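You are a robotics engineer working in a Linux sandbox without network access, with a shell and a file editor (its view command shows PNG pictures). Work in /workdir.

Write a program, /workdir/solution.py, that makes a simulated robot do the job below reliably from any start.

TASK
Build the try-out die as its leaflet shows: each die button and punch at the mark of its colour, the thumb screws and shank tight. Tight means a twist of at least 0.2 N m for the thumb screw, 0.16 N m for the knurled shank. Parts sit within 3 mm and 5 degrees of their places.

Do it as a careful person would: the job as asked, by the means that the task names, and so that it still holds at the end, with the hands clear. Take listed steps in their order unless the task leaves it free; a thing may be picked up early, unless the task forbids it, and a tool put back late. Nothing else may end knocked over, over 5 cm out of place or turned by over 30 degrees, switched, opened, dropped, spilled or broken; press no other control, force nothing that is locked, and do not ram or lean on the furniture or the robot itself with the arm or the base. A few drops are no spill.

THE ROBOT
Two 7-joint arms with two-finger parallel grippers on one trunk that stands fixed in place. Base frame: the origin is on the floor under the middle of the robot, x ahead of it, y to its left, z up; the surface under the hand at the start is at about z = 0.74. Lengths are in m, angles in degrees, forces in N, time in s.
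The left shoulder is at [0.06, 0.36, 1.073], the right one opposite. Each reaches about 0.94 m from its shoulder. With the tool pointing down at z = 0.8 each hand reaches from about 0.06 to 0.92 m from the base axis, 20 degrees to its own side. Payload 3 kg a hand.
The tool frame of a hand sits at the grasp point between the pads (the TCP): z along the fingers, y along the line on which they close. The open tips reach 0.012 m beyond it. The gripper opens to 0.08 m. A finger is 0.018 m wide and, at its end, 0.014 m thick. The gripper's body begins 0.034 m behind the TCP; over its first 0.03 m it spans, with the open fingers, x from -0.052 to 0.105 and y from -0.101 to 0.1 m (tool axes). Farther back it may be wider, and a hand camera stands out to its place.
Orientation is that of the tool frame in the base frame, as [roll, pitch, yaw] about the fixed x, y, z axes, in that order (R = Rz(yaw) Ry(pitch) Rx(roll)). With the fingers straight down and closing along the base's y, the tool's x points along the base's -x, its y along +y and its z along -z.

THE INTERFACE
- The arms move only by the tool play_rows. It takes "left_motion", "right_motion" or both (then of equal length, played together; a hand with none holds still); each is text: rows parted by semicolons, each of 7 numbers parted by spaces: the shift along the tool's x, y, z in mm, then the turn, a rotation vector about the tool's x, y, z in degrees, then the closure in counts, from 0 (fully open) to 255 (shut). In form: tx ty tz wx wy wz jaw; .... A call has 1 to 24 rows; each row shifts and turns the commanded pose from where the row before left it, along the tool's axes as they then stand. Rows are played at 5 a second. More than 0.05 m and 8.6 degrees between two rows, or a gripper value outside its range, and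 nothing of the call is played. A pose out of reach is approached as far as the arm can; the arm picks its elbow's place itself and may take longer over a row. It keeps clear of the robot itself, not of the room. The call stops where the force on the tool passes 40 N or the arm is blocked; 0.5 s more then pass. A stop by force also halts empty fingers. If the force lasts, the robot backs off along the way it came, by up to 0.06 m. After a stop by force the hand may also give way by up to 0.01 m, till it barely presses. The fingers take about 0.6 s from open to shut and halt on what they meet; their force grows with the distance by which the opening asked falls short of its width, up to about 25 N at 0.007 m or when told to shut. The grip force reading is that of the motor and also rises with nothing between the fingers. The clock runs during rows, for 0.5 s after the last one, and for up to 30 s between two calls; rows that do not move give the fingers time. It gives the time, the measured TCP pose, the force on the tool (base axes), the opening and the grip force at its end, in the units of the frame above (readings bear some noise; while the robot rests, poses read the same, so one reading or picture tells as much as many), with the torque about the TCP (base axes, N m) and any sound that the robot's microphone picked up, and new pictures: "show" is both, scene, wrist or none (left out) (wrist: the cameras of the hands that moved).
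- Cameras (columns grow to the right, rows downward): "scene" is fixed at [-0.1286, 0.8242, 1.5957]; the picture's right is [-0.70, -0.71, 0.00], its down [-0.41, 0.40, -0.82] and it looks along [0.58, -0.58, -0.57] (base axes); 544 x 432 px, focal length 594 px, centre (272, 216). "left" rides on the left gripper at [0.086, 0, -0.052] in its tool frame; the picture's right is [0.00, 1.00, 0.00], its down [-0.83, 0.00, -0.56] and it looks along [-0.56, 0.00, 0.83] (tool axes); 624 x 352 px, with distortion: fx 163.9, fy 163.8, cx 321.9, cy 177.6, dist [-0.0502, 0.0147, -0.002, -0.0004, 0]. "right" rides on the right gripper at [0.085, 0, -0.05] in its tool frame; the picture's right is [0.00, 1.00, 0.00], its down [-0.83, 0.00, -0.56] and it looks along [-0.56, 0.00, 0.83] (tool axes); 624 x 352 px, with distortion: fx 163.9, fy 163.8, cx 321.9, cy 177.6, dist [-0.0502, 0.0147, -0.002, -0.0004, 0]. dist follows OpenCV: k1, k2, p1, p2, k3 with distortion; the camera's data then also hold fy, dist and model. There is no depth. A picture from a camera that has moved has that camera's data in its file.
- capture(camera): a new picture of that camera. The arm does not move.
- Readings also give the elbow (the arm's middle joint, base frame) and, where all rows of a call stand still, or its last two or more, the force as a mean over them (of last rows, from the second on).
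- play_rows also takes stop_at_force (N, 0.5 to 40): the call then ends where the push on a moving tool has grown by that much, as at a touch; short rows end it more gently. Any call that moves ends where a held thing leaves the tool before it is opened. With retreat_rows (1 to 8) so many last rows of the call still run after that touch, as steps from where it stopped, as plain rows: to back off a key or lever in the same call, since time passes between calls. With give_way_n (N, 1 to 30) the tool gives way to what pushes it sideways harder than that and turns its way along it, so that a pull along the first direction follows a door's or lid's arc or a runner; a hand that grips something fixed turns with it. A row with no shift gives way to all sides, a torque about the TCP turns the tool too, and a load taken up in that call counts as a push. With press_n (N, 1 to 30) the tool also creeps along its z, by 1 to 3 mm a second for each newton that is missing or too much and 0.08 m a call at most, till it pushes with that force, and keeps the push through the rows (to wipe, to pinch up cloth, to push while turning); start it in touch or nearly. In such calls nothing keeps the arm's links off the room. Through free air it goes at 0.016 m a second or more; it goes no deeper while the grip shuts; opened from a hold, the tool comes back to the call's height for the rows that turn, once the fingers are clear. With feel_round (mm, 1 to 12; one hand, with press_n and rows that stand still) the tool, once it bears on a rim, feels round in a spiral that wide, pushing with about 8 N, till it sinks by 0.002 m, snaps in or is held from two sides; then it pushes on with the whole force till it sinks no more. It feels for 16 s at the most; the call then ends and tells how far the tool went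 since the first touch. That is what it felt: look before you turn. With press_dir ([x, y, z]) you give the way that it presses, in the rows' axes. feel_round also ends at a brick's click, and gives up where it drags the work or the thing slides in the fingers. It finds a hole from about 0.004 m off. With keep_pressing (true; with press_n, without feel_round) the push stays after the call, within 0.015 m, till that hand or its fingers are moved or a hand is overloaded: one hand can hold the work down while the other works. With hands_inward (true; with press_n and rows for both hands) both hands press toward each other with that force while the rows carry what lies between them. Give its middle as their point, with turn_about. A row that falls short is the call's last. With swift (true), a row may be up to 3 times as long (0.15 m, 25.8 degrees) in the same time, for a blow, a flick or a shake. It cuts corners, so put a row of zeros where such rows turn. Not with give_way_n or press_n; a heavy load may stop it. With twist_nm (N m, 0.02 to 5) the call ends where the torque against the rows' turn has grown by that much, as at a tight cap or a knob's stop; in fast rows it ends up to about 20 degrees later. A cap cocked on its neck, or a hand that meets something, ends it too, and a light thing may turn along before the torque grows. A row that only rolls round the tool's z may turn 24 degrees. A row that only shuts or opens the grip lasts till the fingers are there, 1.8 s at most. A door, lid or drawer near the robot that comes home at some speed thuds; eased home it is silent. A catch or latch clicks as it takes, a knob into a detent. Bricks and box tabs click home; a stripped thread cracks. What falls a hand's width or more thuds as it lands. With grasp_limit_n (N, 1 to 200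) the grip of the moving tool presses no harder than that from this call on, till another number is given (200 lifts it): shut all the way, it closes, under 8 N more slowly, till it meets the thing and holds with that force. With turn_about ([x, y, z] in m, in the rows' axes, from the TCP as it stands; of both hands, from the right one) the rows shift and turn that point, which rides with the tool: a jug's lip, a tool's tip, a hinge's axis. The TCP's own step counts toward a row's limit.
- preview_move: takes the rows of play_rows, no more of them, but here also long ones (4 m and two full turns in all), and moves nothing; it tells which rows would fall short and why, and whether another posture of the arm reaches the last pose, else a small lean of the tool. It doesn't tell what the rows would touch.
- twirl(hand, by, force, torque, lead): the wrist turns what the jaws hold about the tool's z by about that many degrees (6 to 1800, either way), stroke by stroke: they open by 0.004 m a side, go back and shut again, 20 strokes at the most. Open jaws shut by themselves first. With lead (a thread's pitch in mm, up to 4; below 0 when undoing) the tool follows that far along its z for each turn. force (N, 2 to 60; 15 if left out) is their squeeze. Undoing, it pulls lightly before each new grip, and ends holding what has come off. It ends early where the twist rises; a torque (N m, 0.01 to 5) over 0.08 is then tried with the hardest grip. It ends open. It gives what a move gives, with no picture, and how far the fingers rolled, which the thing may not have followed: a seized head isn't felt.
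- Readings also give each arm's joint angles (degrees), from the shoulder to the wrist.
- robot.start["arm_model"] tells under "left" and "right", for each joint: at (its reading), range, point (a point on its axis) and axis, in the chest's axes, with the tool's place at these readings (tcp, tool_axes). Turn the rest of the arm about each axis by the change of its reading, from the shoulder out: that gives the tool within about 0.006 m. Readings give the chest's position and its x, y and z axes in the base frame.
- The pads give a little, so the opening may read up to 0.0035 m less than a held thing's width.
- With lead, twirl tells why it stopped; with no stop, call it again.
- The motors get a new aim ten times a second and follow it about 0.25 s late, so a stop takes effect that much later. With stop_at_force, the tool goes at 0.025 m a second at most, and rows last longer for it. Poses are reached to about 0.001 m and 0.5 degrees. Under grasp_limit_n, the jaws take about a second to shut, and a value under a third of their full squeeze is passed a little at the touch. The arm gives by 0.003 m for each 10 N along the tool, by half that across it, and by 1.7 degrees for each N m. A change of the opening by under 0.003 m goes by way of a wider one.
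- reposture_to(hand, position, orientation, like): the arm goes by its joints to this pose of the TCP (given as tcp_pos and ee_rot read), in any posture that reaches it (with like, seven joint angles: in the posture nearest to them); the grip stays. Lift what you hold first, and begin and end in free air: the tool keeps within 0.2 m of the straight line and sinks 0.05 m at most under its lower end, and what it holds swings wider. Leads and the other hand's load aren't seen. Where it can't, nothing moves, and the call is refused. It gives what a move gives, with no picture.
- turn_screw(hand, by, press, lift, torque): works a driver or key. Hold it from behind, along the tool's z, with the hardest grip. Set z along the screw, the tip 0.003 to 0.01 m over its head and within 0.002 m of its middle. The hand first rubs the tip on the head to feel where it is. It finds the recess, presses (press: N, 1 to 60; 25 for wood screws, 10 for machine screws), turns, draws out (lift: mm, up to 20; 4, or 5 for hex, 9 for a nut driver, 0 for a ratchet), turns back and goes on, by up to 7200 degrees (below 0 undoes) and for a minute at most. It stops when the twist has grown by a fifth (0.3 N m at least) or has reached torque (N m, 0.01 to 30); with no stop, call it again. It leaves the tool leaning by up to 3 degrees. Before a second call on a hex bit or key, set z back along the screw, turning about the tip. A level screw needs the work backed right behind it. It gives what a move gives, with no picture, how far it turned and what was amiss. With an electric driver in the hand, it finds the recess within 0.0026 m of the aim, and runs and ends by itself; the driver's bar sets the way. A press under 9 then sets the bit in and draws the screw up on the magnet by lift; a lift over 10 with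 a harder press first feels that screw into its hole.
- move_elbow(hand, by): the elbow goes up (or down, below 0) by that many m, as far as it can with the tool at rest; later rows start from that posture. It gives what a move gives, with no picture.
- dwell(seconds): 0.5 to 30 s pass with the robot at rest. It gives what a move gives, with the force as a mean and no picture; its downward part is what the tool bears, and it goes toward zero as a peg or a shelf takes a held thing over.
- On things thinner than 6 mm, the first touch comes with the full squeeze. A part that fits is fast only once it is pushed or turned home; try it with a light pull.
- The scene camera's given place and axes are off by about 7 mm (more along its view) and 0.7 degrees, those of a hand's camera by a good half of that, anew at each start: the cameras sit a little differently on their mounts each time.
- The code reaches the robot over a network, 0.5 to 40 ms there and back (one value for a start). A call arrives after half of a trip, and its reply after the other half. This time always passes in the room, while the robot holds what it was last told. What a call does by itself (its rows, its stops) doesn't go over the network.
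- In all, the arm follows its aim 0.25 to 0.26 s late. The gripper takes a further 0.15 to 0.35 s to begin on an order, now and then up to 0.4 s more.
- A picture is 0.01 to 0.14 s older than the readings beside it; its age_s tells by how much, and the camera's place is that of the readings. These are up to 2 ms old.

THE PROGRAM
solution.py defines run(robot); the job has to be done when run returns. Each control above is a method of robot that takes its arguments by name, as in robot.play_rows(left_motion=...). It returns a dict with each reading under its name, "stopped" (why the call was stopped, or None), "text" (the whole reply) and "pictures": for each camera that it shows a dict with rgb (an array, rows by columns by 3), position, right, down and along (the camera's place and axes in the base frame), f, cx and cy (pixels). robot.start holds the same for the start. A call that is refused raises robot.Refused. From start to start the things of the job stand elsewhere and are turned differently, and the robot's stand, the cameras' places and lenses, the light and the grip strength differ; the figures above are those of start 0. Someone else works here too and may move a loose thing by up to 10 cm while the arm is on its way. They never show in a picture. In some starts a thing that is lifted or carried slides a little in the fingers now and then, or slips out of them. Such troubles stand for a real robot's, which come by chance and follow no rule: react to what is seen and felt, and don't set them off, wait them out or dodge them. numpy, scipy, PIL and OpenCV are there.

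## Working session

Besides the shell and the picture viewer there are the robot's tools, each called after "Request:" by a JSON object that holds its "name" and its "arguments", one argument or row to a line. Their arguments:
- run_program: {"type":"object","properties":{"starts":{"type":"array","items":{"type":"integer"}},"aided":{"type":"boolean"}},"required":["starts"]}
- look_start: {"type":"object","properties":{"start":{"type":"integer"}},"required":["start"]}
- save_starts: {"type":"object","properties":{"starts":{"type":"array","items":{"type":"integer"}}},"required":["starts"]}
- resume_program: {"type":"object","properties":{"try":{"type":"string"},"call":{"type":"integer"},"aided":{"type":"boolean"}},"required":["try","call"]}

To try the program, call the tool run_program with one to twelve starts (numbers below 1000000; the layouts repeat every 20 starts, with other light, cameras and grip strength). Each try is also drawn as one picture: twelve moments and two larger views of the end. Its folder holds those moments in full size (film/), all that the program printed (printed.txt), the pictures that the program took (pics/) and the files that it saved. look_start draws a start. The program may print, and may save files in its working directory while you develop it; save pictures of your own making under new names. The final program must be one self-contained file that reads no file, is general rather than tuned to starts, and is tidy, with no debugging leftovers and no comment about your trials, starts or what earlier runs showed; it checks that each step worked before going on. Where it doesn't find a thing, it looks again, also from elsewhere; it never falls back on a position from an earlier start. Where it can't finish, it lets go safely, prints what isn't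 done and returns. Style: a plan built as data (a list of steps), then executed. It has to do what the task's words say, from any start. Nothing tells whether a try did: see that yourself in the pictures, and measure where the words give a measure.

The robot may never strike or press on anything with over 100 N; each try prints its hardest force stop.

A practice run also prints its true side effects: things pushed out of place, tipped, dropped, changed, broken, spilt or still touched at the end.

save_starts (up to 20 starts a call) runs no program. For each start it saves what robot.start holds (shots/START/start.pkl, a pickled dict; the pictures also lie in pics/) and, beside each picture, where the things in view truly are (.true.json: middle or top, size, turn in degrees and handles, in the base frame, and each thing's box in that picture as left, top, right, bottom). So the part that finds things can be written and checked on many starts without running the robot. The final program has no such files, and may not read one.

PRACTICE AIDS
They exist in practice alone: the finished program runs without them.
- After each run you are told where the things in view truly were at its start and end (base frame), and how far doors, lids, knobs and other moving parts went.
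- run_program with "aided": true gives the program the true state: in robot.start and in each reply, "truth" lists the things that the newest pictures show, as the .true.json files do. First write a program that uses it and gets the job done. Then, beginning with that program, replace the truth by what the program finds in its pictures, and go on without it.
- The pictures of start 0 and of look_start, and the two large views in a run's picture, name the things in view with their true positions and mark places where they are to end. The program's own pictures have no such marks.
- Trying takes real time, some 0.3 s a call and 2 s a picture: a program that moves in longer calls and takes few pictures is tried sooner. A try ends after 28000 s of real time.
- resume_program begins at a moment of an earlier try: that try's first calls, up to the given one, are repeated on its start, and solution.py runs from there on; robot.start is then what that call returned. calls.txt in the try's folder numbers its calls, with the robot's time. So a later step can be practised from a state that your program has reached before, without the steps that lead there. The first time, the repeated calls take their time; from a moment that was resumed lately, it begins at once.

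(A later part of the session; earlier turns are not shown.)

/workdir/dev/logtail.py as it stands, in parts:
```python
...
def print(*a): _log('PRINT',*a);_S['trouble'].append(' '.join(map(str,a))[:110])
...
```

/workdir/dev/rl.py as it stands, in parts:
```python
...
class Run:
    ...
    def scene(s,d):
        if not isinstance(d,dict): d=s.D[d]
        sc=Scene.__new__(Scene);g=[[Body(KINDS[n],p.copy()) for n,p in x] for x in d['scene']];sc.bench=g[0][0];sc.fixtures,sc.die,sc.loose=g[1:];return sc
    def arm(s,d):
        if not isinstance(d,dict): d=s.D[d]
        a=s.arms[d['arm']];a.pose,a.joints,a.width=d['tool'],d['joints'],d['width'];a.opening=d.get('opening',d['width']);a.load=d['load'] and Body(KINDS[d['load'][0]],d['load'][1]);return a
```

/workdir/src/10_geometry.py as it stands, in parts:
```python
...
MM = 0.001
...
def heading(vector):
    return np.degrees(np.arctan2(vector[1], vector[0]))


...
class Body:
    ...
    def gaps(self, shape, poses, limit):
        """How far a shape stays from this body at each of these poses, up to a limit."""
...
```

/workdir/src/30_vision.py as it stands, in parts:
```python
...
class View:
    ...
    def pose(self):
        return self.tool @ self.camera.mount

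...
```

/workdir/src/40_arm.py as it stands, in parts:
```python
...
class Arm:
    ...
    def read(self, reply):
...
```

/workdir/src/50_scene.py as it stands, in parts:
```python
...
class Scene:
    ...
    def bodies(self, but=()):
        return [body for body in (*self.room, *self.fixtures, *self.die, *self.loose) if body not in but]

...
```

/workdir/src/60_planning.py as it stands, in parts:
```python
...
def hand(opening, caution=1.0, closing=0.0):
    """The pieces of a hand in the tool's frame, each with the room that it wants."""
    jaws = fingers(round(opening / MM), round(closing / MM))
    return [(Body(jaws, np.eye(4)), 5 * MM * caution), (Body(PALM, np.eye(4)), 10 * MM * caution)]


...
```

```bash
cd /workdir && cat src/30_vision.py
```

```text
# ------------------------------------------------------------------ pictures

DULL, BRIGHT, BORE = range(3)  # metal is bright where it mirrors what is above it
BENCH_TINT = 0.908, 1.0, 1.057


@functools.cache
def network():
    """The layers of a small convolutional network that tells what each pixel shows: weights and biases."""
    values = np.sinh(np.frombuffer(zlib.decompress(base64.b64decode(NETWORK)), np.int8) / 20) / 10
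    layers = []
    for shape in [(3, 3, 12, 24)] + [(3, 3, 24, 24)] * 6 + [(24, 13)]:
        weights, biases, values = np.split(values.astype(np.float32), [np.prod(shape), np.prod(shape) + shape[-1]])
        layers.append((weights.reshape(shape), biases))
    return layers


def recognise(rgb):
    """For each pixel of a picture: how likely each colour is, and whether it is dull, bright or a bore."""
    def convolve(image, layer):
        (weights, biases), (rows, columns) = network()[layer], image.shape[:2]
        padded = np.pad(image, ((1, 1), (1, 1), (0, 0)))
        return np.maximum(sum(padded[i:i + rows, j:j + columns] @ weights[i, j] for i, j in np.ndindex(3, 3)) + biases, 0)

    def level(image, depth):
        fine = convolve(image, min(1 + depth, 3))
        if depth == 4:
            return fine
        coarse = level(cv2.resize(fine, None, fx=0.5, fy=0.5), depth + 1)
        return convolve(fine + cv2.resize(coarse, fine.shape[1::-1], interpolation=cv2.INTER_NEAREST), max(6 - depth, 4))

    shades = np.log((rgb + 10) / 100) @ np.array([[1 / 3, 4, 0], [1 / 3, -4, -4], [1 / 3, 0, 4]], np.float32)
    quarters = np.concatenate([shades[i::2, j::2] for i, j in np.ndindex(2, 2)], -1)
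    weights, biases = network()[-1]
    verdicts = np.moveaxis(level(convolve(quarters, 0), 0) @ weights + biases, -1, 0)
    odds = np.exp([cv2.resize(np.clip(verdict, -60, 60), rgb.shape[1::-1]).ravel() for verdict in verdicts])
    bright, bore = odds[-2:] / (1 + odds[-2:])
    return np.float16(odds[:-2] / odds[:-2].sum(0)), np.float16([1 - bright, bright * (1 - bore), bore])


class Camera:
    """A hand camera: its lens, its colour cast, and where it sits on the tool."""

    def __init__(self, picture, tool):
        self.focal, self.centre = np.array([picture["f"], picture["fy"]]), np.array([picture["cx"], picture["cy"]])
        self.distortion = np.array(picture["dist"], float)
        axes = Rotation.from_matrix(np.transpose([picture[key] for key in ("right", "down", "along")])).as_matrix()
        self.mount = inverse(tool) @ frame(picture["position"], axes)
        self.rows, self.columns = picture["rgb"].shape[:2]
        pixels = np.indices((self.rows, self.columns))[::-1].reshape(2, -1).T
        flat = cv2.undistortPoints(((pixels - self.centre) / self.focal)[:, None], np.eye(3), self.distortion)[:, 0]
        self.rays = unit(np.c_[flat, np.ones(len(flat))]).astype(np.float32)
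        self.whites = [np.median(picture["rgb"][-14:, self.columns // 3:-self.columns // 3] + 1.0, axis=(0, 1))]

    @property
    def cast(self):
        """How white looks in this camera, by the white body of the hand and then by the first views of the bench."""
        return np.median([white / white.mean() for white in self.whites[:20]], 0).astype(np.float32)

    def project(self, points):
        """The pixel (column, row) of each point in the camera's frame."""
        depth = np.maximum(points[..., 2], MM)
        x, y = np.clip(points[..., 0] / depth, -3, 3), np.clip(points[..., 1] / depth, -3, 3)
        k1, k2, p1, p2, k3 = self.distortion
        r2 = x * x + y * y
        radial = 1 + r2 * (k1 + r2 * (k2 + r2 * k3)) + 2 * p1 * y + 2 * p2 * x
        return np.stack([x * radial + p2 * r2, y * radial + p1 * r2], -1) * self.focal + self.centre


class View:
    """One picture of a hand camera."""

    def __init__(self, picture, camera, tool, opening):
        self.camera, self.tool = camera, tool
        self.fingers = Body(fingers(round(opening / MM)), tool)
        rgb = picture["rgb"].astype(np.float32)
        balanced = rgb * 120 / np.median(rgb + 1) / camera.cast
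        self.light = (balanced / 120) ** 2.2
        self.colours, self.sheens = recognise(balanced)
        bench = rgb.reshape(-1, 3)[self.colours[SLATE] > 0.5]
        if len(bench) > 8000:
            camera.whites.append(np.mean(bench + 1, 0) / BENCH_TINT)

    @property
    def pose(self):
        return self.tool @ self.camera.mount

    @property
    def eye(self):
        return self.pose[:3, 3]

    def project(self, points):
        return self.camera.project(apply(inverse(self.pose), points))

    def frames(self, pixels):
        """Which of these pixels lie inside the picture."""
        columns, rows = pixels[..., 0], pixels[..., 1]
        return (columns > 20) & (columns < self.camera.columns - 20) & (rows > 3) & (rows < self.camera.rows - 3)

    def behind_hand(self, rays):
        """How far each ray runs till it meets the camera's own hand (inf: it passes)."""
        return np.where(rays @ self.tool[:3, 2] < 0.33, 0, self.fingers.hit(self.eye, rays, 1.5 * MM))

    def light_at(self, pixels):
        return cv2.remap(self.light, pixels.astype(np.float32), None, cv2.INTER_CUBIC)


class Backdrop:
    """A view with the known bodies drawn into it: whatever differs from them is something new in front."""

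    def __init__(self, view, bodies):
        self.view, self.eye = view, view.eye
        self.rays = view.camera.rays @ view.pose[:3, :3].T.astype(np.float32)
        self.depth = view.behind_hand(self.rays)
        self.colour = np.full(len(self.rays), ROOM, np.uint8)
        self.votes = {}
        for body in bodies:
            self.add(body)

    def add(self, body):
        depth = body.hit(self.eye, self.rays, MM if body.kind.is_round else 0)
        nearer = depth < self.depth
        self.depth[nearer], self.colour[nearer] = depth[nearer], body.kind.colour
        self.votes = {}
        if body.kind in BARE_STEEL:
            self.add(Body(BARE_STEEL[body.kind], body.pose))

    def evidence(self, points, colour, sheens=None):
        """For each point: whether it is in sight, and how its pixel speaks for (1) or against (-1) that colour."""
        view = self.view
        if colour not in self.votes:
            wanted, known = np.float32([view.colours[colour], np.take_along_axis(view.colours, self.colour[None], 0)[0]])
            if colour == BLACK:  # it is easily taken for the dark plate
                wanted += view.colours[DARK] * np.where(self.colour == DARK, 0.23, 0.7)
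                known[self.colour == DARK] = 0
            self.votes = {colour: np.where(self.colour == colour, 0.3 * wanted, 1.3 * wanted - 0.7 * known) - 0.3}
        pixels = view.project(points)
        seen = view.frames(pixels)
        index = np.rint(pixels).astype(int) @ (1, view.camera.columns) * seen
        seen &= norm(points - self.eye) < self.depth[index] + 2 * MM
        votes = self.votes[colour][index] * seen
        if sheens is not None:
            mirrors_bench = (sheens == DULL) & (colour == SILVER)
            votes *= np.where(votes > 0, 0.3 + 0.7 * view.sheens[sheens, index], 1 - 0.7 * mirrors_bench)
        return seen & (self.colour[index] != colour), votes


# ------------------------------------------------------------------ fitting shapes to pictures

def freedom(x=0.0, y=0.0, z=0.0, roll=0.0, pitch=0.0, yaw=0.0, axes=np.eye(3)):
    """The steps by which a pose may be off: mm along and degrees about the given axes, one to a row."""
    return np.r_[x * MM, y * MM, z * MM, np.radians([roll, pitch, yaw])][:, None] * np.kron(np.eye(2), axes.T)


MOUNT_FREEDOM = freedom(4, 4, 10, 0.7, 0.7, 0.7)


def match_edges(view, body, others, span):
    """The body's edge points in a view, their normals, how far along them an edge is seen, and how clearly."""
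    eye = view.eye
    points, tangents = body.outline(eye)
    rays, ranges = unit(points - eye), norm(points - eye)
    seen = view.frames(view.project(points)) & (view.behind_hand(rays) > ranges)
    for other in others:
        if other is not body and seen.any():
            seen &= other.hit(eye, rays) > ranges - 2 * MM
    if not seen.any():
        return np.zeros((0, 3)), np.zeros((0, 2)), np.zeros(0), np.zeros(0)
    points, pixels = points[seen], view.project(points[seen])
    normals = unit(view.project(points + tangents[seen] * MM / 10) - pixels)[:, ::-1] * (-1, 1)
    offsets = np.arange(-span - 1, span + 1.1, 0.5)
    light = view.light_at(pixels[:, None] + offsets[:, None] * normals[:, None])
    slope = norm(light[:, 2:] - light[:, :-2])
    before, here, after = slope[:, :-2], slope[:, 1:-1], slope[:, 2:]
    contrast = here / (norm(light[:, 2:-2]) + 0.15) * ((here > before) & (here >= after))
    best = np.arange(len(points)), np.argmax(contrast * np.exp(-(offsets[2:-2] / span) ** 2), 1)
    shift = 0.25 * (before - after)[best] / np.minimum((before - 2 * here + after)[best], -1e-9)
    clarity = contrast[best] ** 2 / (contrast[best] ** 2 + 0.08 ** 2)
    return points, normals, offsets[2:-2][best[1]] + np.clip(shift, -0.25, 0.25), clarity


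def align(groups, views, others, spans, cameras=()):
    """Moves each group of bodies, and the mounts of the given cameras, till the edges lie on those in the views.

    groups: pairs of (bodies that move as one, their freedom). spans: how many pixels are searched in each round.
    """
    freedoms = [free for _, free in groups] + [MOUNT_FREEDOM] * len(cameras)
    others = [*others, *(body for bodies, _ in groups for body in bodies)]
    total = np.zeros(6 * len(freedoms))
    for span in spans:
        normal, pull = np.eye(len(total)), -total
        for view, (index, (bodies, free)) in itertools.product(views, enumerate(groups)):
            for body in bodies:
                points, normals, offsets, clarity = match_edges(view, body, others, span)
                moved = view.project(points[:, None] + np.eye(3) * 1e-5) - view.project(points)[:, None]
                slope = np.einsum("nij,nj->ni", moved, normals) / 1e-5
                effect = np.zeros((len(points), len(freedoms), 6))
                effect[:, index] = np.c_[slope, np.cross(points - bodies[0].middle, slope)] @ free.T
                if view.camera in cameras:
                    slope, local = slope @ view.pose[:3, :3], apply(inverse(view.pose), points)
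                    column = len(groups) + cameras.index(view.camera)
                    effect[:, column] = -np.c_[slope, np.cross(local, slope)] @ MOUNT_FREEDOM.T
                effect = effect.reshape(len(points), len(total))
                weight = clarity / (1 + (offsets / (0.3 * span)) ** 2) / max(span / 1.5, 1) ** 2
                normal, pull = normal + effect.T @ (effect * weight[:, None]), pull + effect.T @ (weight * offsets)
        change = np.linalg.solve(normal, pull)
        total += change
        steps = [part @ free for part, free in zip(change.reshape(-1, 6), freedoms)]
        for (bodies, _), step in zip(groups, steps):
            move_together(bodies, nudged(frame(bodies[0].middle), step) @ shifted(bodies[0].pose, -bodies[0].middle))
        for camera, step in zip(cameras, steps[len(groups):]):
            camera.mount = camera.mount @ nudged(np.eye(4), step)


def agreement(bodies, views, others):
    """The share of the bodies' edges that lie on edges in the views."""
    offsets, clarity = np.hstack([match_edges(view, body, [*others, *bodies], 2)[2:] for view in views for body in bodies])
    return np.sum(clarity * np.exp(-offsets ** 2)) / (len(offsets) + 10)


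def lock_on(bodies, free, views, others, guesses=()):
    """Aligns bodies that move as one: from where they are, else also from poses round about. Gives the agreement."""
    def aligned(pose, span):
        move_together(bodies, pose)
        align([(bodies, free)], views, others, np.geomspace(span, 1.5, 4 + span // 3))
        return agreement(bodies, views, others), bodies[0].pose

    before, dice = bodies[0].pose, np.random.default_rng(0)
    share, pose = aligned(before, 4)
    if share < 0.6:
        guesses = [before, *guesses, *(nudged(before, step) for step in dice.normal(size=(8, 6)) @ free)]
        rival = max((aligned(guess, 18) for guess in guesses), key=lambda option: option[0])
        if rival[0] > share + 0.04:
            share, pose = rival
    move_together(bodies, pose)
    return share


def coverage(kind, poses, backdrops, place):
    """For each pose near a place: the area that looks like the kind less the area that does not, and the area in sight."""
    every = 1 + len(kind.shape.skin[0]) // 450
    points, normals, bores = (samples[::every] for samples in kind.shape.skin)
    points, normals = apply(poses, points), normals @ np.swapaxes(poses[:, :3, :3], 1, 2)
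    score, whole = 0, 0
    for backdrop in backdrops:
        to_eye = backdrop.eye - points
        squareness = np.einsum("psk,psk->ps", to_eye, normals)
        area = np.maximum(squareness, 0) / norm(to_eye) ** 3
        sheens = np.where(bores, BORE, 2 * squareness * normals[..., 2] > to_eye[..., 2]) if kind.is_round else None
        seen, votes = backdrop.evidence(points, kind.colour, sheens)
        score, whole = score + np.sum(area * votes, 1), whole + np.sum(area * seen, 1)
    patch = every * kind.shape.spacing ** 2 / sum(norm(backdrop.eye - place) ** -2 for backdrop in backdrops)
    return score * patch, whole * patch


def likeness(body, backdrops):
    """How well the views bear out a body: 1 if it is plainly there, -1 if it is plainly not, 0 if it is hidden."""
    score, whole = coverage(body.kind, body.pose[None], backdrops, body.middle)
    return score[0] / (whole[0] + 15 * MM ** 2)


def is_there(body, backdrops):
    """Whether the views bear out a body, and at least two of them each by itself."""
    return likeness(body, backdrops) > 0.25 and sum(likeness(body, [backdrop]) > 0.2 for backdrop in backdrops) > 1


def sightings(colour, backdrops, grid, blur):
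    """The places of a grid where two or more views agree on something new of that colour, the plainest first."""
    votes, voters, loudest = 0, 0.3, 0
    for backdrop in backdrops:
        seen, value = backdrop.evidence(grid, colour)
        weight = np.minimum(0.25 / norm(grid - backdrop.eye), 1) ** 2
        votes, voters, loudest = votes + weight * value, voters + weight * seen, np.maximum(loudest, weight * value)
    share = ndimage.gaussian_filter(np.maximum((votes - loudest) / voters, 0), blur)
    peaks = (share == ndimage.maximum_filter(share, np.round(4 * np.array(blur) + 1).astype(int))) & (share > 0.02)
    return grid[peaks][np.argsort(-share[peaks])]


def slant(poses):
    """By how many degrees each pose is off standing or lying flat."""
    return wrapped(np.degrees(np.arccos(np.clip(poses[:, 2, 2], -1, 1))), 90)


def plausibility(kind, poses, backdrops, place, support):
    """The coverage of each pose, less something where it leans, floats over its support or is sunk in it."""
    shape, score = kind.shape, coverage(kind, poses, backdrops, place)[0]
    if support:
        feelers = apply(poses, np.vstack([shape.hull[::3], np.linspace(shape.low, shape.high, 9) * UP]))
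        gap = np.min([body.distance(feelers, 20 * MM) for body in support], axis=(0, 2))
        score -= 0.15 * np.abs(score) * (np.abs(slant(poses)) > 5) + np.maximum(np.abs(gap) - MM, 0) * shape.reach
    return score


def best_poses(kind, seeds, free, backdrops, support, rounds=14):
    """Improves the likeliest of these poses by random trials. Gives those that differ, the best first."""
    shape, dice, place = kind.shape, np.random.default_rng(0), apply(seeds[0], kind.shape.middle)
    poses, scores = seeds, plausibility(kind, seeds, backdrops, place, support)
    for size, count in zip(np.geomspace(1, 0.1, rounds), np.geomspace(24, 4, rounds).astype(int)):
        order = np.argsort(-scores)
        best_of_each_tilt = np.sort(np.unique(np.round(poses[order, 2, 2] * 1.6), return_index=True)[1])
        order = np.r_[order[best_of_each_tilt], np.delete(order, best_of_each_tilt)][:count]
        tried = np.repeat(poses[order], 100 // len(order), 0)
        steps = dice.normal(size=(len(tried), 6)) * (dice.random((len(tried), 6)) < 0.7) @ free * size
        middles = apply(tried, [shape.middle])[:, 0] + steps[:, :3]
        tried[:, :3, :3] = Rotation.from_rotvec(steps[:, 3:]).as_matrix() @ tried[:, :3, :3]
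        slight = np.radians(slant(tried))[:, None]
        righting = unit(np.cross(tried[:, :3, 2], UP)) * slight * (np.abs(slight) * shape.reach < 4 * MM)
        tried[:, :3, :3] = Rotation.from_rotvec(righting).as_matrix() @ tried[:, :3, :3]
        tried[:, :3, 3] = middles - tried[:, :3, :3] @ shape.middle
        rated = np.c_[scores[order], plausibility(kind, tried, backdrops, place, support).reshape(len(order), -1)]
        tried = np.concatenate([poses[order, None], tried.reshape(len(order), -1, 4, 4)], 1)
        poses, scores = tried[np.arange(len(order)), rated.argmax(1)], rated.max(1)
    poses = poses[np.argsort(-scores)]
    ends = apply(poses, [shape.low * UP, shape.high * UP]).reshape(-1, 6)
    return [pose for index, pose in enumerate(poses) if np.all(norm(ends[:index] - ends[index]) > 4 * MM)]
```

```bash
cd /workdir && cat dev/rl.py dev/t11.py dev/t12.py dev/extra.py dev/lg.sh; grep -n "^def \|^class \|^    def " src/10_geometry.py
```

```text
exec(open('/workdir/dev/load.py').read())
KINDS={k.name:k for k in (*PARTS,SHOE,TRAY,BOARD,BENCH,UNSEEN)}
class Run:
    def __init__(s,run,n):
        f=open(f'/workdir/runs/{int(run):03d}_start{n}/views.pkl','rb');s.start=pickle.load(f);s.D=[];s.X=[]
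        try:
            while 1:
                d=pickle.load(f);(s.D if 'pic' in d else s.X).append(d)
        except Exception: pass
        s.arms={k:Arm(s,k) for k in('left','right')}
        for k,a in s.arms.items():
            f=f'/tmp/white_{int(run)}_{n}_{k}.npy'
            if not glob.glob(f):
                [s.view(i) for i in [i for i,d in enumerate(s.D) if d['arm']==k][:12]];np.save(f,a.camera.cast)
            a.camera.whites=[np.load(f)]*20
    def view(s,i):
        d=s.D[i];p=dict(d['pic']);p['rgb']=cv2.imdecode(p['rgb'],1);c=s.arms[d['arm']].camera;c.mount=[e for e in s.D if e['arm']==d['arm']][-1]['mount']
        v=View(p,c,d['tool'],d['width']);v.d=d;return v
    def scene(s,d):
        if not isinstance(d,dict): d=s.D[d]
        sc=Scene.__new__(Scene);g=[[Body(KINDS[n],p.copy()) for n,p in x] for x in d['scene']];sc.bench=g[0][0];sc.fixtures,sc.die,sc.loose=g[1:];return sc
    def arm(s,d):
        if not isinstance(d,dict): d=s.D[d]
        a=s.arms[d['arm']];a.pose,a.joints,a.width=d['tool'],d['joints'],d['width'];a.opening=d.get('opening',d['width']);a.load=d['load'] and Body(KINDS[d['load'][0]],d['load'][1]);return a
# replays the close inspections of an aided run: RUN_START[_view]
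exec(open('/workdir/dev/rl.py').read())
import re
def groups(r,s):
    L=open(f'/workdir/runs/{int(r):03d}_start{s}/log.txt').read().split('\n');V=[];name=None
    for l in L:
        if m:=re.search(r'\. view (\d+)',l): V.append(int(m[1]))
        if m:=re.search(r'holds (\w+) ([a-z ]+) \[(.*?)\]',l): yield V[-3:],KINDS[m[2]],np.array(m[3].split(),float)*MM,m[1]
def judge(sc,truth,place,kind):
    o=[];T=[t for t in truth if t['name'] in KINDS and t['name']!='die shoe']
    for p in sc.loose:
        if norm((p.middle-place)[:2])>.12 or p.kind is SHANK: continue
        c=[t for t in T if t['name']==p.kind.name]
        if not c: continue
        t=min(c,key=lambda t:norm(p.middle-t['centre']));e=(p.middle-t['centre'])/MM;main=p.kind is kind and norm(p.middle-place)<.02;dt=min(abs(p.tilt-t['tilt']),abs(180-p.tilt-t['tilt']) if p.kind.ends_alike else 999)
        if norm(e)>(1.5 if main else 5) or dt>(4 if main else 20): o.append(f"{'*'*int(main)}{p.kind.name} e{e.round(1)} T{p.tilt:.0f}/{t['tilt']}")
    return o
if __name__=='__main__':
  for n in sys.argv[1:]:
    r,s,*only=n.split('_');R=Run(r,s);t0=time.process_time();k=0
    for V,kind,pos,held in groups(r,s):
        if only and str(V[-1]) not in only: continue
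        sc=R.scene(V[0]);views=[R.view(i) for i in V];ex=min((p for p in sc.loose if p.kind is kind),key=lambda p:norm(p.pose[:3,3]-pos));known=list(sc.loose);truth=max((v.d['truth'] or [] for v in views),key=len)
        if not only and held=='False' and ex.tilt<3 and kind.colour not in(SILVER,BLACK,STEEL): continue
        sc.find_parts(views,ex.middle,.12);k+=1;o=judge(sc,truth,ex.middle,kind)
        new=[p for p in sc.loose if p.kind is kind and p not in known and norm(p.middle-ex.middle)<.04]
        if not new: o.append('NOT FOUND')
        elif kind is SHANK and norm(new[0].middle-ex.middle)>.0015: o.append('shank '+str((new[0].middle-ex.middle)/MM))
        lost=collections.Counter(p.kind.name for p in known)-collections.Counter(p.kind.name for p in sc.loose)
        if lost: o.append('lost '+str(list(lost)))
        if o: print(n,V[-1],kind.name,held,'|',*o,flush=True)
    print(n,k,'%.0fs'%(time.process_time()-t0))
# replays went_down
exec(open('/workdir/dev/rl.py').read())
import re,builtins
for n in sys.argv[1:]:
    r,s=n.split('_');R=Run(r,s);V=[];o=[];M=[];t0=time.process_time()
    def max(*a,**k):
        x=builtins.max(*a,**k)
        if isinstance(a[0],map): M.append(x*1e6)
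        return x
    for l in open(f'/workdir/runs/{int(r):03d}_start{s}/log.txt'):
        if m:=re.search(r'\. view (\d+)',l): V.append(int(m[1]))
        if m:=re.search(r'went_down (\w+) ([a-z ]+) \[(.*?)\] y(\S+)',l):
            sc=R.scene(V[-1]);k=KINDS[m[2]];p=min((b for b in sc.loose+sc.die if b.kind is k),key=lambda b:norm(b.pose[:3,3]-np.array(m[3].split(),float)*MM));p.pose=frame(p.middle-UP*k.shape.middle[2])@turn('z',float(m[4]));views=[R.view(i) for i in V[-3:]]
            ok=sc.went_down(p,views);o.append(f"{''.join(w[0] for w in k.name.split())} {M[-2]:.0f}/{M[-1]:.0f}"+('' if ok else ' NO'))
    print(n,'%.0fs'%(time.process_time()-t0),' | '.join(o))


# ---- dev only: cut-off
class _Cut(Exception): pass
_rec=Job.recover
def _r(s):
    T=[x.split(':')[0] for x in _S['trouble'] if 'slipped' not in x]
    if (len(T)>2 and T[-1]==T[-2]==T[-3]) or _S['t']>3500: raise _Cut()
    _rec(s)
Job.recover=_r
_ins=Job.inspect
def _n(s,*a):
    if _S['t']>3600: raise _Cut()
    return _ins(s,*a)
Job.inspect=_n
# usage: lg.sh run start from to [q]   (q: hide motion lines)
f=/workdir/runs/$1_start$2/log.txt
sed -e 's/\(left\|right\) joints allow[^]]*\]//; s/stops so far: [0-9]*, the hardest at [0-9]* N//; s/!! *$//; s/the force on the tool//; s/(the readings.*//; s/; the commanded.*//; s/  */ /g; s/\. / /g; s/ ([0-9].[0-9]s)$//' $f | awk -v a=$3 -v b=$4 '$1>=a && $1<=b' | grep -v 'lock_on.*0\.[5-9]\|holds False\|missing \[\]' | { if [ -n "$5" ]; then grep -v ' view [0-9]' | grep -v 'play_[^!]*$\|move_\|find_die\|confirm_\|let_go$\|put$'; else cat; fi; } | cut -c1-170
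21:def frame(position=(0, 0, 0), axes=None):
30:def turn(axis, degrees):
39:def inverse(pose):
43:def apply(pose, points):
49:def shifted(pose, by):
53:def nudged(pose, step):
58:def step_between(start, end):
64:def mismatch(a, b):
70:def along_lines(knots, metres, degrees):
81:def norm(vectors):
85:def unit(vectors):
89:def heading(vector):
93:def angle_between(a, b):
97:def wrapped(degrees, period=360):
101:def spread(low, high, spacing):
107:def lattice(xs, ys, zs):
111:def line_samples(a, b, spacing):
117:def circle_samples(x, y, z, radius):
123:def box_distance(gaps):
128:class Shape:
134:    def __init__(self, boxes=(), rounds=(), holes=(), marks=(), spacing=3.0):
151:    def skin(self):
166:    def hit(self, eye, rays, grow=0.0):
188:    def distance(self, points, limit=np.inf):
206:    def outline(self, eye):
220:class Body:
223:    def __init__(self, kind, pose, movable=False):
228:    def middle(self):
232:    def sight(self):
237:    def hull(self):
241:    def tilt(self):
244:    def hit(self, eye, rays, grow=0.0):
253:    def distance(self, points, limit=np.inf):
256:    def gaps(self, shape, poses, limit):
272:    def outline(self, eye):
277:def move_together(bodies, pose):
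```

```bash
cd /workdir && rm -f data/img/r19_63-*; sh dev/mk.sh dev/extra.py; grep PRINT runs/019_start51/log.txt | cut -c1-150; grep -n "take" runs/019_start51/log.txt | tail -4 | cut -c1-260; cat dev/mk.sh; ls dev
```

```text
 915.0  PRINT fit the gold punch: something is in the way of the fingers at the gold punch
 959.6  PRINT fit the gold punch: something is in the way of the fingers at the gold punch
1085.3  PRINT fit the gold punch: something is in the way of the fingers at the gold punch
609: 936.8  take gold punch
678:1068.1  take gold punch
693:    self.take(part, views, transfer)
698:  File "solution.py", line 1641, in take
cd /workdir; cat src/*.py dev/logtail.py "$@" > solution.py; python -m py_compile solution.py
arm0.py
ba.py
ba2.py
c1.py
c2.py
c3.py
c4.py
cheat.py
d1.py
dims.py
e1.py
e2.py
e3.py
e4.py
e5.py
e6.py
e7.py
e8.py
e9.py
ed.py
exp_common.py
export.py
extra.py
gt.py
h1.py
h2.py
h3.py
label.py
lg.sh
lib0.py
load.py
logtail.py
m1.py
m2.py
m3.py
m4.py
m5.py
meas.py
mk.sh
mont.py
mv.py
p1.py
p2.py
p3.py
p4.py
par.sh
rl.py
sh.py
shank.py
slips.py
summ.py
t1.py
t10.py
t11.py
t12.py
t2.py
t3.py
t4.py
t5.py
t6.py
t7.py
t8.py
t9.py
train.py
v0.py
why.py
```

```bash
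cd /workdir && sh dev/lg.sh 019 51 880 962; cat dev/logtail.py
```

```text
 880.3  play_ r 8 [624.5 -21.8 875.5] F [0.2, -0.6, -0.9] w 79.8 [ 10 35 24 102 -18 47 27.]
 881.3  view 106
 881.3 find_die die shoe [ 573.8 -107.2 740 ] y-90.6 t0.0 err [-0.2 -0.2 -0.5] trueT 0
 881.3 went_down True punch plate [ 573.9 -107.6 818 ] y89.6 t0.0 err [-0.1 0.4 -0 ] trueT 0
 881.3 STEP fit the gold punch cpu 172
 886.6  play_ r 19 [ 358.5 -397.2 1072.6] F [0.2, 0.4, -0.2] w 79.8 [-15 -47 7 159 5 68 -12.]
 891.5  play_ l 21 [767.4 188.9 833.7] F [-0.3, -0.1, 0.0] w 79.7 [ 5 49 11 81 -11 51 35.]
 892.5  view 107
 894.5  play_ l 6 [743.2 240 837.9] F [0.0, -0.2, -0.8] w 79.7 [ 6 38 2 110 -27 9 33.]
 895.6  view 108
 897.7  play_ l 7 [741.8 100.3 840.5] F [-1.2, 0.7, 0.4] w 79.7 [ 22 42 -2 100 -26 16 45.]
 898.8  view 109
 898.8 plan_transfer gold punch [723.3 189.5 756.5] y-88.7 t86.0 err [-0.1 0.8 0.6] trueT 87 left cost 13.8 lean 10 hold [-54.2 0 19.6] y180.0 t100.0 out [-9 12 65.]
 898.8 plan_transfer gold punch [723.3 189.5 756.5] y-88.7 t86.0 err [-0.1 0.8 0.6] trueT 87 left cost 14.4 lean 10 hold [-54.2 0 19.6] y180.0 t100.0 out [-9 12 65.]
 898.8 plan_transfer gold punch [723.3 189.5 756.5] y-88.7 t86.0 err [-0.1 0.8 0.6] trueT 87 left cost 15.9 lean 10 hold [-54.2 0 19.6] y180.0 t100.0 out [-9 12 65.]
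 898.8 take gold punch
 907.4  play_ l 1 [741.9 101.2 840.6] F [0.2, 0.1, 0.0] w 22.0 [ 22 42 -3 100 -27 16 45.]
 909.5  play_ l 8 [677.3 156.1 829.5] F [0.0, 0.1, 0.3] w 22.0 [ 15 34 3 112 -6 25 60.]
 910.6  view 110
 911.6  play_ l 1 stop_=10 [678.1 157.1 830.6] F [0.4, 0.0, 0.1] w 22.0
 915.0  play_ l 15 stop_=8 [678.3 158 776.1] F [-0.3, 0.3, -0.3] w 22.0 !! stopped in row 15 (left hand): changed by as much as was asked
 915.0 PRINT fit the gold punch: something is in the way of the fingers at the gold punch
 915.0 recover
 917.2  play_ l 7 [649 157.1 801.4] F [0.1, 0.7, -0.6] w 22.0 [ 15 34 4 117 -8 19 63.]
 918.7  play_ l 1 [649 157.1 801.4] F [-0.1, -1.0, -0.2] w 79.6 [ 15 34 4 117 -8 19 63.]
 921.3  play_ l 10 [625.3 -58.4 889.2] F [-0.7, 0.1, -0.6] w 79.6 [32 39 5 89 -4 52 84.]
 922.3  view 111
 924.3  play_ l 6 [ 552.6 -126.9 891.5] F [0.2, -0.3, -0.3] w 79.6 [40 37 6 92 -5 51 93.]
 925.3  view 112
 925.3 find_die die shoe [ 573.7 -106.9 740 ] y-90.4 t0.0 err [-0.3 0.1 -0.5] trueT 0
 929.5  play_ l 16 [748.3 218.2 833.9] F [-0.3, -0.2, -1.2] w 79.6 [10 44 2 89 -2 47 58.]
 930.6  view 113
 932.5  play_ l 6 [779.1 151.5 839 ] F [0.4, 0.3, -0.5] w 79.6 [ 30 49 -14 86 -20 38 82.]
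 933.6  view 114
 935.8  play_ l 7 [680.5 252.4 838.9] F [-0.2, -0.1, -1.0] w 79.6 [ 32 32 -22 118 -28 22 86.]
 936.8  view 115
 936.8 find_parts missing ['knurled shank']
 936.8 plan_transfer gold punch [723.3 189 756.5] y-87.7 t86.2 err [-0.3 0.5 0.5] trueT 87 right cost 16.4 lean 10 hold [54.2 0 19.6] y180.0 t100.0 out [-9 12 65.]
 936.8 plan_transfer gold punch [723.3 189 756.5] y-87.7 t86.2 err [-0.3 0.5 0.5] trueT 87 left cost 22.7 lean 10 hold [-54.2 0 19.6] y180.0 t100.0 out [-9 12 65.]
 936.8 plan_transfer gold punch [723.3 189 756.5] y-87.7 t86.2 err [-0.3 0.5 0.5] trueT 87 left cost 16.2 lean 10 hold [54.2 0 19.6] y180.0 t100.0 out [-9 12 65.]
 936.8 take gold punch
 943.6  play_ r 1 [ 358.6 -397.5 1072.8] F [-1.1, 0.2, 0.1] w 22.3 [-15 -47 7 159 5 68 -12.]
 947.9  play_ l 18 [ 361 396 1073.8] F [0.3, -0.3, 0.0] w 79.6 [ 10 -48 -15 158 -12 69 4.]
 953.2  play_ r 24 [625.1 64.7 868.8] F [-0.6, -0.5, -0.1] w 22.3 [ 21 42 20 92 -26 47 -127.]
 955.0  play_ r 6 [678.5 156.4 829.9] F [-0.6, 0.4, -0.8] w 22.3 [ 30 67 23 52 -33 61 -164.]
 956.0  view 116
 959.6  play_ r 14 stop_=8 [676 156.3 776.3] F [-1.1, -1.3, 1.4] w 21.8 !! stopped in row 14 (right hand): changed by as much as was asked
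 959.6 PRINT fit the gold punch: something is in the way of the fingers at the gold punch
 959.6 recover
 961.5  play_ r 5 [662.5 156.6 790.2] F [0.2, 0.3, -0.5] w 21.9 [ 30 67 22 58 -34 55 -160.]


# ---- dev logging
import pickle as _pk,time as _tm,traceback as _tb,builtins as _bi
np.set_printoptions(precision=2,suppress=True,linewidth=200)
_L=open('log.txt','w');_V=open('views.pkl','wb');_S=dict(t=0,n=0,depth=0,truth=[],job=None,last=None,trouble=[])
def _log(*a): _bi.print('%6.1f'%_S['t'],'  '*_S['depth'],*a,file=_L,flush=True)
def print(*a): _log('PRINT',*a);_S['trouble'].append(' '.join(map(str,a))[:110])
def _pr(p): return '%s y%.1f t%.1f'%((p[:3,3]*1000).round(1),heading(p[:,0]),angle_between(p[:3,2],UP))
def _err(b):
    c=[t for t in _S['truth'] if t['name']==b.kind.name]
    if not c: return f'{b.kind.name} {_pr(b.pose)}'
    t=min(c,key=lambda t:norm(b.middle-t['centre']));return f"{b.kind.name} {_pr(b.pose)} err {((b.middle-t['centre'])/MM).round(1)} trueT {t['tilt']}"
class _R:
    def __init__(s,r): s.r=r;s.start=r.start;s.Refused=r.Refused
    def __getattr__(s,n):
        def f(**k):
            r=getattr(s.r,n)(**k);_S['t']=r.get('t',_S['t'])
            if n=='capture':
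                a=next(a for a in _S['job'].arms if a.name==k['camera']);p=dict(r['pictures'][a.name]);p['rgb']=cv2.imencode('.png',p['rgb'])[1];_S['truth']=r.get('truth') or [];sc=_S['job'].scene
                _pk.dump(dict(arm=a.name,pic=p,tool=a.pose,width=a.width,truth=r.get('truth'),joints=a.joints,t=_S['t'],mount=a.camera.mount,load=a.load and (a.load.kind.name,a.load.pose),
                  scene=sc and [[(b.kind.name,b.pose) for b in g] for g in ([sc.bench],sc.fixtures,sc.die,sc.loose)]),_V);_V.flush();_log('. view',_S['n']);_S['n']+=1
            elif n!='dwell':
                h=k.get('hand') or ('left' if 'left_motion' in k else 'right');o={a:b for a,b in k.items() if 'motion' not in a and a not in('hand','press_dir')};x=[l for l in r['text'].split('\n') if l and not l.startswith(('t:','left_','right_','chest','left joints','right joints','stops so'))]
                _log('.',n[:5],h[0],k.get(h+'_motion','').count(';')+1,*[f'{a[:5]}={b}' for a,b in o.items()],(np.array(r[h+'_tcp_pos'])*1000).round(1),'F',r[h+'_wrist_force'],'w',round(r[h+'_grip_width']*1000,1),*([np.round(r[h+'_joint angles'])] if not o else []),*(['!!']+x if x else []))
            return r
        return f
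def _wrap(owner,name,post=None):
    g=globals();f=g[name] if owner is None else getattr(owner,name)
    def w(*a,**k):
        t=_tm.process_time()
        if not post: _log(name,*[x.kind.name for x in a if hasattr(x,'kind')])
        _S['depth']+=1
        try: r=f(*a,**k)
        finally: _S['depth']-=1
        if post: _log(name,post(r,*a),'(%.1fs)'%(_tm.process_time()-t))
        return r
    if owner is None: g[name]=w
    else: setattr(owner,name,w)
for _n in 'take put let_go recover overview push'.split():
    if hasattr(Job,_n): _wrap(Job,_n)
_wrap(None,'plan_transfer',lambda T,arms,p,*a:_err(p)+(' BLOCKED' if T.cost>=BLOCKED else f' {T.arm.name} cost {T.cost:.1f} lean {angle_between(T.grasp[:3,2],-UP):.0f} hold {_pr(T.hold)} out {(np.array(T.way_out[-1])/MM).round()}'))
_wrap(None,'plan_push',lambda T,*a:f'{T.cost:.1f}'+(f' {_pr(T.grasp)} {(T.way_out[0]/MM).round()}' if T.arm and T.cost<99 else ''))
_wrap(Scene,'confirm_die',lambda r,s,*a:_err(s.die[0]))
_wrap(None,'plan_drag',lambda r,*a:r)
_wrap(None,'plan_release',lambda r,*a:'cost %.1f fall %.0f'%(r[0],r[2]/MM)) if 0 else 0
_wrap(Scene,'find_die',lambda r,s,*a:_err(s.die[0]))
_wrap(Scene,'find_parts',lambda r,s,*a:'missing '+str([k.name for k in (collections.Counter(PARTS)-collections.Counter(b.kind for b in s.die+s.loose)).elements()]))
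_wrap(Job,'check_load',lambda r,j,a,*x:_err(Body(a.load.kind,a.pose@a.load.pose))+' hold '+_pr(a.load.pose))
_wrap(Scene,'went_down',lambda r,s,p,v:f'{r} {_err(p)}')
_wrap(Job,'lower',lambda r,*a:r)
_wrap(Seat,'holds',lambda r,seat,p,sc:f'{r} {_err(p)} off {((p.middle-apply(seat.pose(sc),p.shape.middle))/MM).round(1)}')
_wrap(None,'lock_on',lambda r,b,*a:'%s %.2f'%(b[0].kind.name,r))
def _state(a,**k):
    sc=_S['job'].scene;return dict(arm=a.name,tool=a.pose,width=a.width,opening=a.opening,joints=a.joints,t=_S['t'],load=a.load and (a.load.kind.name,a.load.pose),scene=sc and [[(b.kind.name,b.pose) for b in g] for g in ([sc.bench],sc.fixtures,sc.die,sc.loose)],**k)
_route=route
def route(a,tg,sc):
    try: return _route(a,tg,sc)
    except Trouble: _pk.dump(_state(a,target=tg),_V);raise
_att=Job.attempt
def _a(s,step):
    _log('STEP',step.name,'cpu %.0f'%_tm.process_time());return _att(s,step)
Job.attempt=_a
_init=Job.__init__
def _i(s,r): _S['job']=s;_init(s,r)
Job.__init__=_i
_run=run
def run(robot):
    _pk.dump(dict(robot.start),_V);t=_tm.process_time()
    try: _run(_R(robot))
    except Exception: _log(_tb.format_exc());_S['trouble'].append('CRASH '+_tb.format_exc()[-150:])
    _bi.print('cpu %.0f'%(_tm.process_time()-t),len(_S['trouble']),[x[:60] for x in _S['trouble'][-2:]])
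```

```bash
cd /workdir && cat dev/load.py; cat dev/sh.py; cat > /tmp/a.py <<'E'
exec(open('/workdir/dev/rl.py').read())
R=Run(19,51);sc=R.scene(110);a=R.arm(110)
for z in (776.1,772,769):
    p=a.pose.copy();p[:3,3]=np.array([678.3,158,z])*MM
    for piece,_ in hand(0.022):
        print(z,piece.kind.name,[(b.kind.name,round(float(b.gaps(piece.shape,p[None],0.03)[0])/MM,1)) for b in sc.bodies() if b.gaps(piece.shape,p[None],0.03)[0]<0.02])
print(a.pose)
for b in sc.bodies(): print(b.kind.name,(b.middle/MM).round(),round(heading(b.pose[:,0])),round(b.tilt))
for t in R.D[110]['truth']: print(t['name'],np.round(np.array(t['centre'])*1000),t['tilt'])
ims=[cv2.imdecode(R.D[i]['pic']['rgb'],1)[:,:,::-1] for i in (107,108,109,110,115,116)]
cv2.imwrite('/tmp/o.png',np.vstack([np.hstack(ims[i:i+2]) for i in (0,2,4)]))
E
OMP_NUM_THREADS=1 python /tmp/a.py
```

```text
import glob,pickle,sys,time
for f in sorted(glob.glob('/workdir/src/*.py')): exec(compile(open(f).read(),f,'exec'))
np.set_printoptions(precision=2,suppress=True,linewidth=200)
class Fake: pass
View.rgb=property(lambda v:120*v.light**(1/2.2))
def load(n,run='01[23]',only=None):
    D=pickle.load(open(glob.glob(f'/workdir/runs/{run}_start{n}/data.pkl')[0],'rb'));r=Fake();r.start=D['start'];arms={k:Arm(r,k) for k in('left','right')};views=[]
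    for v in D['views']:
        if only and v['tag']!=only: continue
        p=dict(v['pic']);p['rgb']=cv2.imdecode(p['rgb'],1);w=View(p,arms[v['arm']].camera,v['tool'],v['width']);w.d=v;views.append(w)
    truth=[]
    for v in D['views']:
        for t in v['truth'] or []:
            if not any(norm(np.subtract(t['centre'],s['centre']))<.003 and s['name']==t['name'] for s in truth): truth.append(t)
    return arms,views,truth
def overlay(v,bodies,sc=2,about=None,half=40,others=()):
    im=np.clip(v.rgb[...,::-1],0,255).astype('uint8');im=cv2.resize(im,None,fx=sc,fy=sc,interpolation=cv2.INTER_CUBIC)
    for b in bodies:
        X=match_edges(v,b,[*bodies,*others],2)[0]
        for u in (v.project(X)+0.5)*sc-0.5: cv2.circle(im,(int(round(u[0])),int(round(u[1]))),1 if sc>1 else 0,(255,0,255),-1)
    if about is not None:
        u=np.clip(v.project(about),half,(624-half,352-half)).astype(int);im=im[(u[1]-half)*sc:(u[1]+half)*sc,(u[0]-half)*sc:(u[0]+half)*sc]
    else: im=im[:250*sc]
    return im[::-1,::-1]
def grid(ims,cols):
    while len(ims)%cols: ims.append(ims[0]*0)
    return np.vstack([np.hstack(ims[i:i+cols]) for i in range(0,len(ims),cols)])
def pr(p): return '%s y%.1f t%.1f'%((p[:3,3]*1000).round(1),heading(p[:,1])-90,angle_between(p[:3,2],UP))
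def mesh(x,y,z): return np.stack(np.meshgrid(x,y,z,indexing='ij'),-1)
PAL=np.array([(90,90,90),(140,120,100),(60,120,60),(160,60,20),(190,190,150),(60,20,60),(0,100,255),(0,200,230),(0,0,200),(0,0,0),(255,255,255)]+[(255,0,255)]*5,'uint8')
def seg(v,sc=2,about=None,half=40):
    im=(v.colours.astype('f').T@PAL[:11]).reshape(352,624,3).astype('uint8');im=cv2.resize(im,None,fx=sc,fy=sc,interpolation=cv2.INTER_NEAREST)
    if about is not None:
        u=np.clip(v.project(about),half,(624-half,352-half)).astype(int);im=im[(u[1]-half)*sc:(u[1]+half)*sc,(u[0]-half)*sc:(u[0]+half)*sc]
    else: im=im[:250*sc]
    return im[::-1,::-1]
def strip(views,p,n=7,half=30,sc=3,bodies=()):
    vs=sorted([v for v in views if v.frames(v.project(p)) and v.behind_hand(unit(p-v.eye)[None])[0]>1],key=lambda v:norm(v.eye-p))[:n]
    a=[overlay(v,bodies,sc,p,half) for v in vs];b=[seg(v,sc,p,half) for v in vs];z=[np.zeros((2*half*sc,2*half*sc,3),'uint8')]*(n-len(a));return a+z+b+z
# sh.py run start t0 t1 name [half]: crops round the true thing, raw / overlay of belief after / segmentation
exec(open('/workdir/dev/rl.py').read())
R=Run(sys.argv[1],sys.argv[2]);t0,t1=map(float,sys.argv[3:5]);name=sys.argv[5];half=int(sys.argv[6]) if len(sys.argv)>6 else 45
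I=[i for i,d in enumerate(R.D) if t0<=d['t']<=t1][:7];S=R.scene(min(I[-1]+1,len(R.D)-1));rows=[[],[],[]];sc=max(1,110//half)
for i in I:
    v=R.view(i);T=[x for x in v.d['truth'] or [] if x['name']==name];c=min((np.array(x['centre']) for x in T),key=lambda c:norm(c-v.tool[:3,3])) if T else min((b.middle for b in S.bodies() if b.kind.name==name),key=lambda c:norm(c-v.tool[:3,3]))
    B=[b for b in S.bodies() if b.kind.name==name]
    rows[0].append(overlay(v,[],sc,c,half));rows[1].append(overlay(v,B,sc,c,half));rows[2].append(seg(v,sc,c,half))
cv2.imwrite('/tmp/o.png',np.vstack([np.hstack(r) for r in rows]));print(I)
776.1 fingers [('bench', 20.0), ('parts tray', 2.2), ('gold punch', 3.8)]
776.1 hand [('parts tray', 12.7), ('black punch', 8.5)]
772 fingers [('bench', 15.9), ('parts tray', 0.6), ('gold punch', 3.1)]
772 hand [('parts tray', 8.8), ('knurled shank', 19.1), ('black punch', 4.5)]
769 fingers [('bench', 12.9), ('parts tray', 0.3), ('gold punch', 2.7)]
769 hand [('parts tray', 6.0), ('knurled shank', 16.2), ('black punch', 1.5)]
[[-0.78 -0.61  0.16  0.68]
 [-0.62  0.78 -0.04  0.16]
 [-0.1  -0.14 -0.99  0.83]
 [ 0.    0.    0.    1.  ]]
bench [ 726. -208.  725.] 0 0
leaflet [ 892. -208.  827.] 0 28
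walls and shelf [ 526. -158. 1040.] 0 0
parts tray [655. 138. 772.] 0 0
plate board [ 655. -538.  751.] 180 0
die shoe [ 574. -107.  792.] -91 0
gold die button [574. -82. 764.] -121 0
black die button [ 574. -107.  764.] -61 0
silver die button [ 573. -132.  764.] 59 0
brass collar [575. -31. 770.] -91 0
brass collar [ 573. -183.  770.] -91 0
guide plate [ 574. -108.  783.] -90 0
die spring [575. -31. 803.] -91 0
die spring [ 573. -183.  803.] -91 0
punch plate [ 574. -108.  824.] 90 0
thumb screw [685. -19. 761.] 13 0
thumb screw [631.  48. 775.] -1 0
top plate [ 808. -553.  753.] 102 0
gold punch [700. 172. 759.] -89 86
knurled shank [699.  90. 772.] 17 0
black punch [711.  67. 781.] -38 0
silver punch [800. 224. 770.] -14 0
die shoe [ 574. -107.  792.] 0
gold die button [575. -82. 764.] 0
gold punch [700. 171. 758.] 87
black die button [ 574. -107.  764.] 0
black punch [711.  67. 781.] 0
silver die button [ 573. -132.  764.] 0
silver punch [800. 224. 769.] 0
brass collar [575. -31. 770.] 0
die spring [575. -32. 803.] 0
brass collar [ 573. -183.  770.] 0
die spring [ 574. -184.  803.] 0
guide plate [ 574. -108.  783.] 0
punch plate [ 574. -108.  824.] 0
top plate [ 808. -553.  753.] 0
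thumb screw [631.  48. 775.] 0
thumb screw [684. -19. 761.] 0
```

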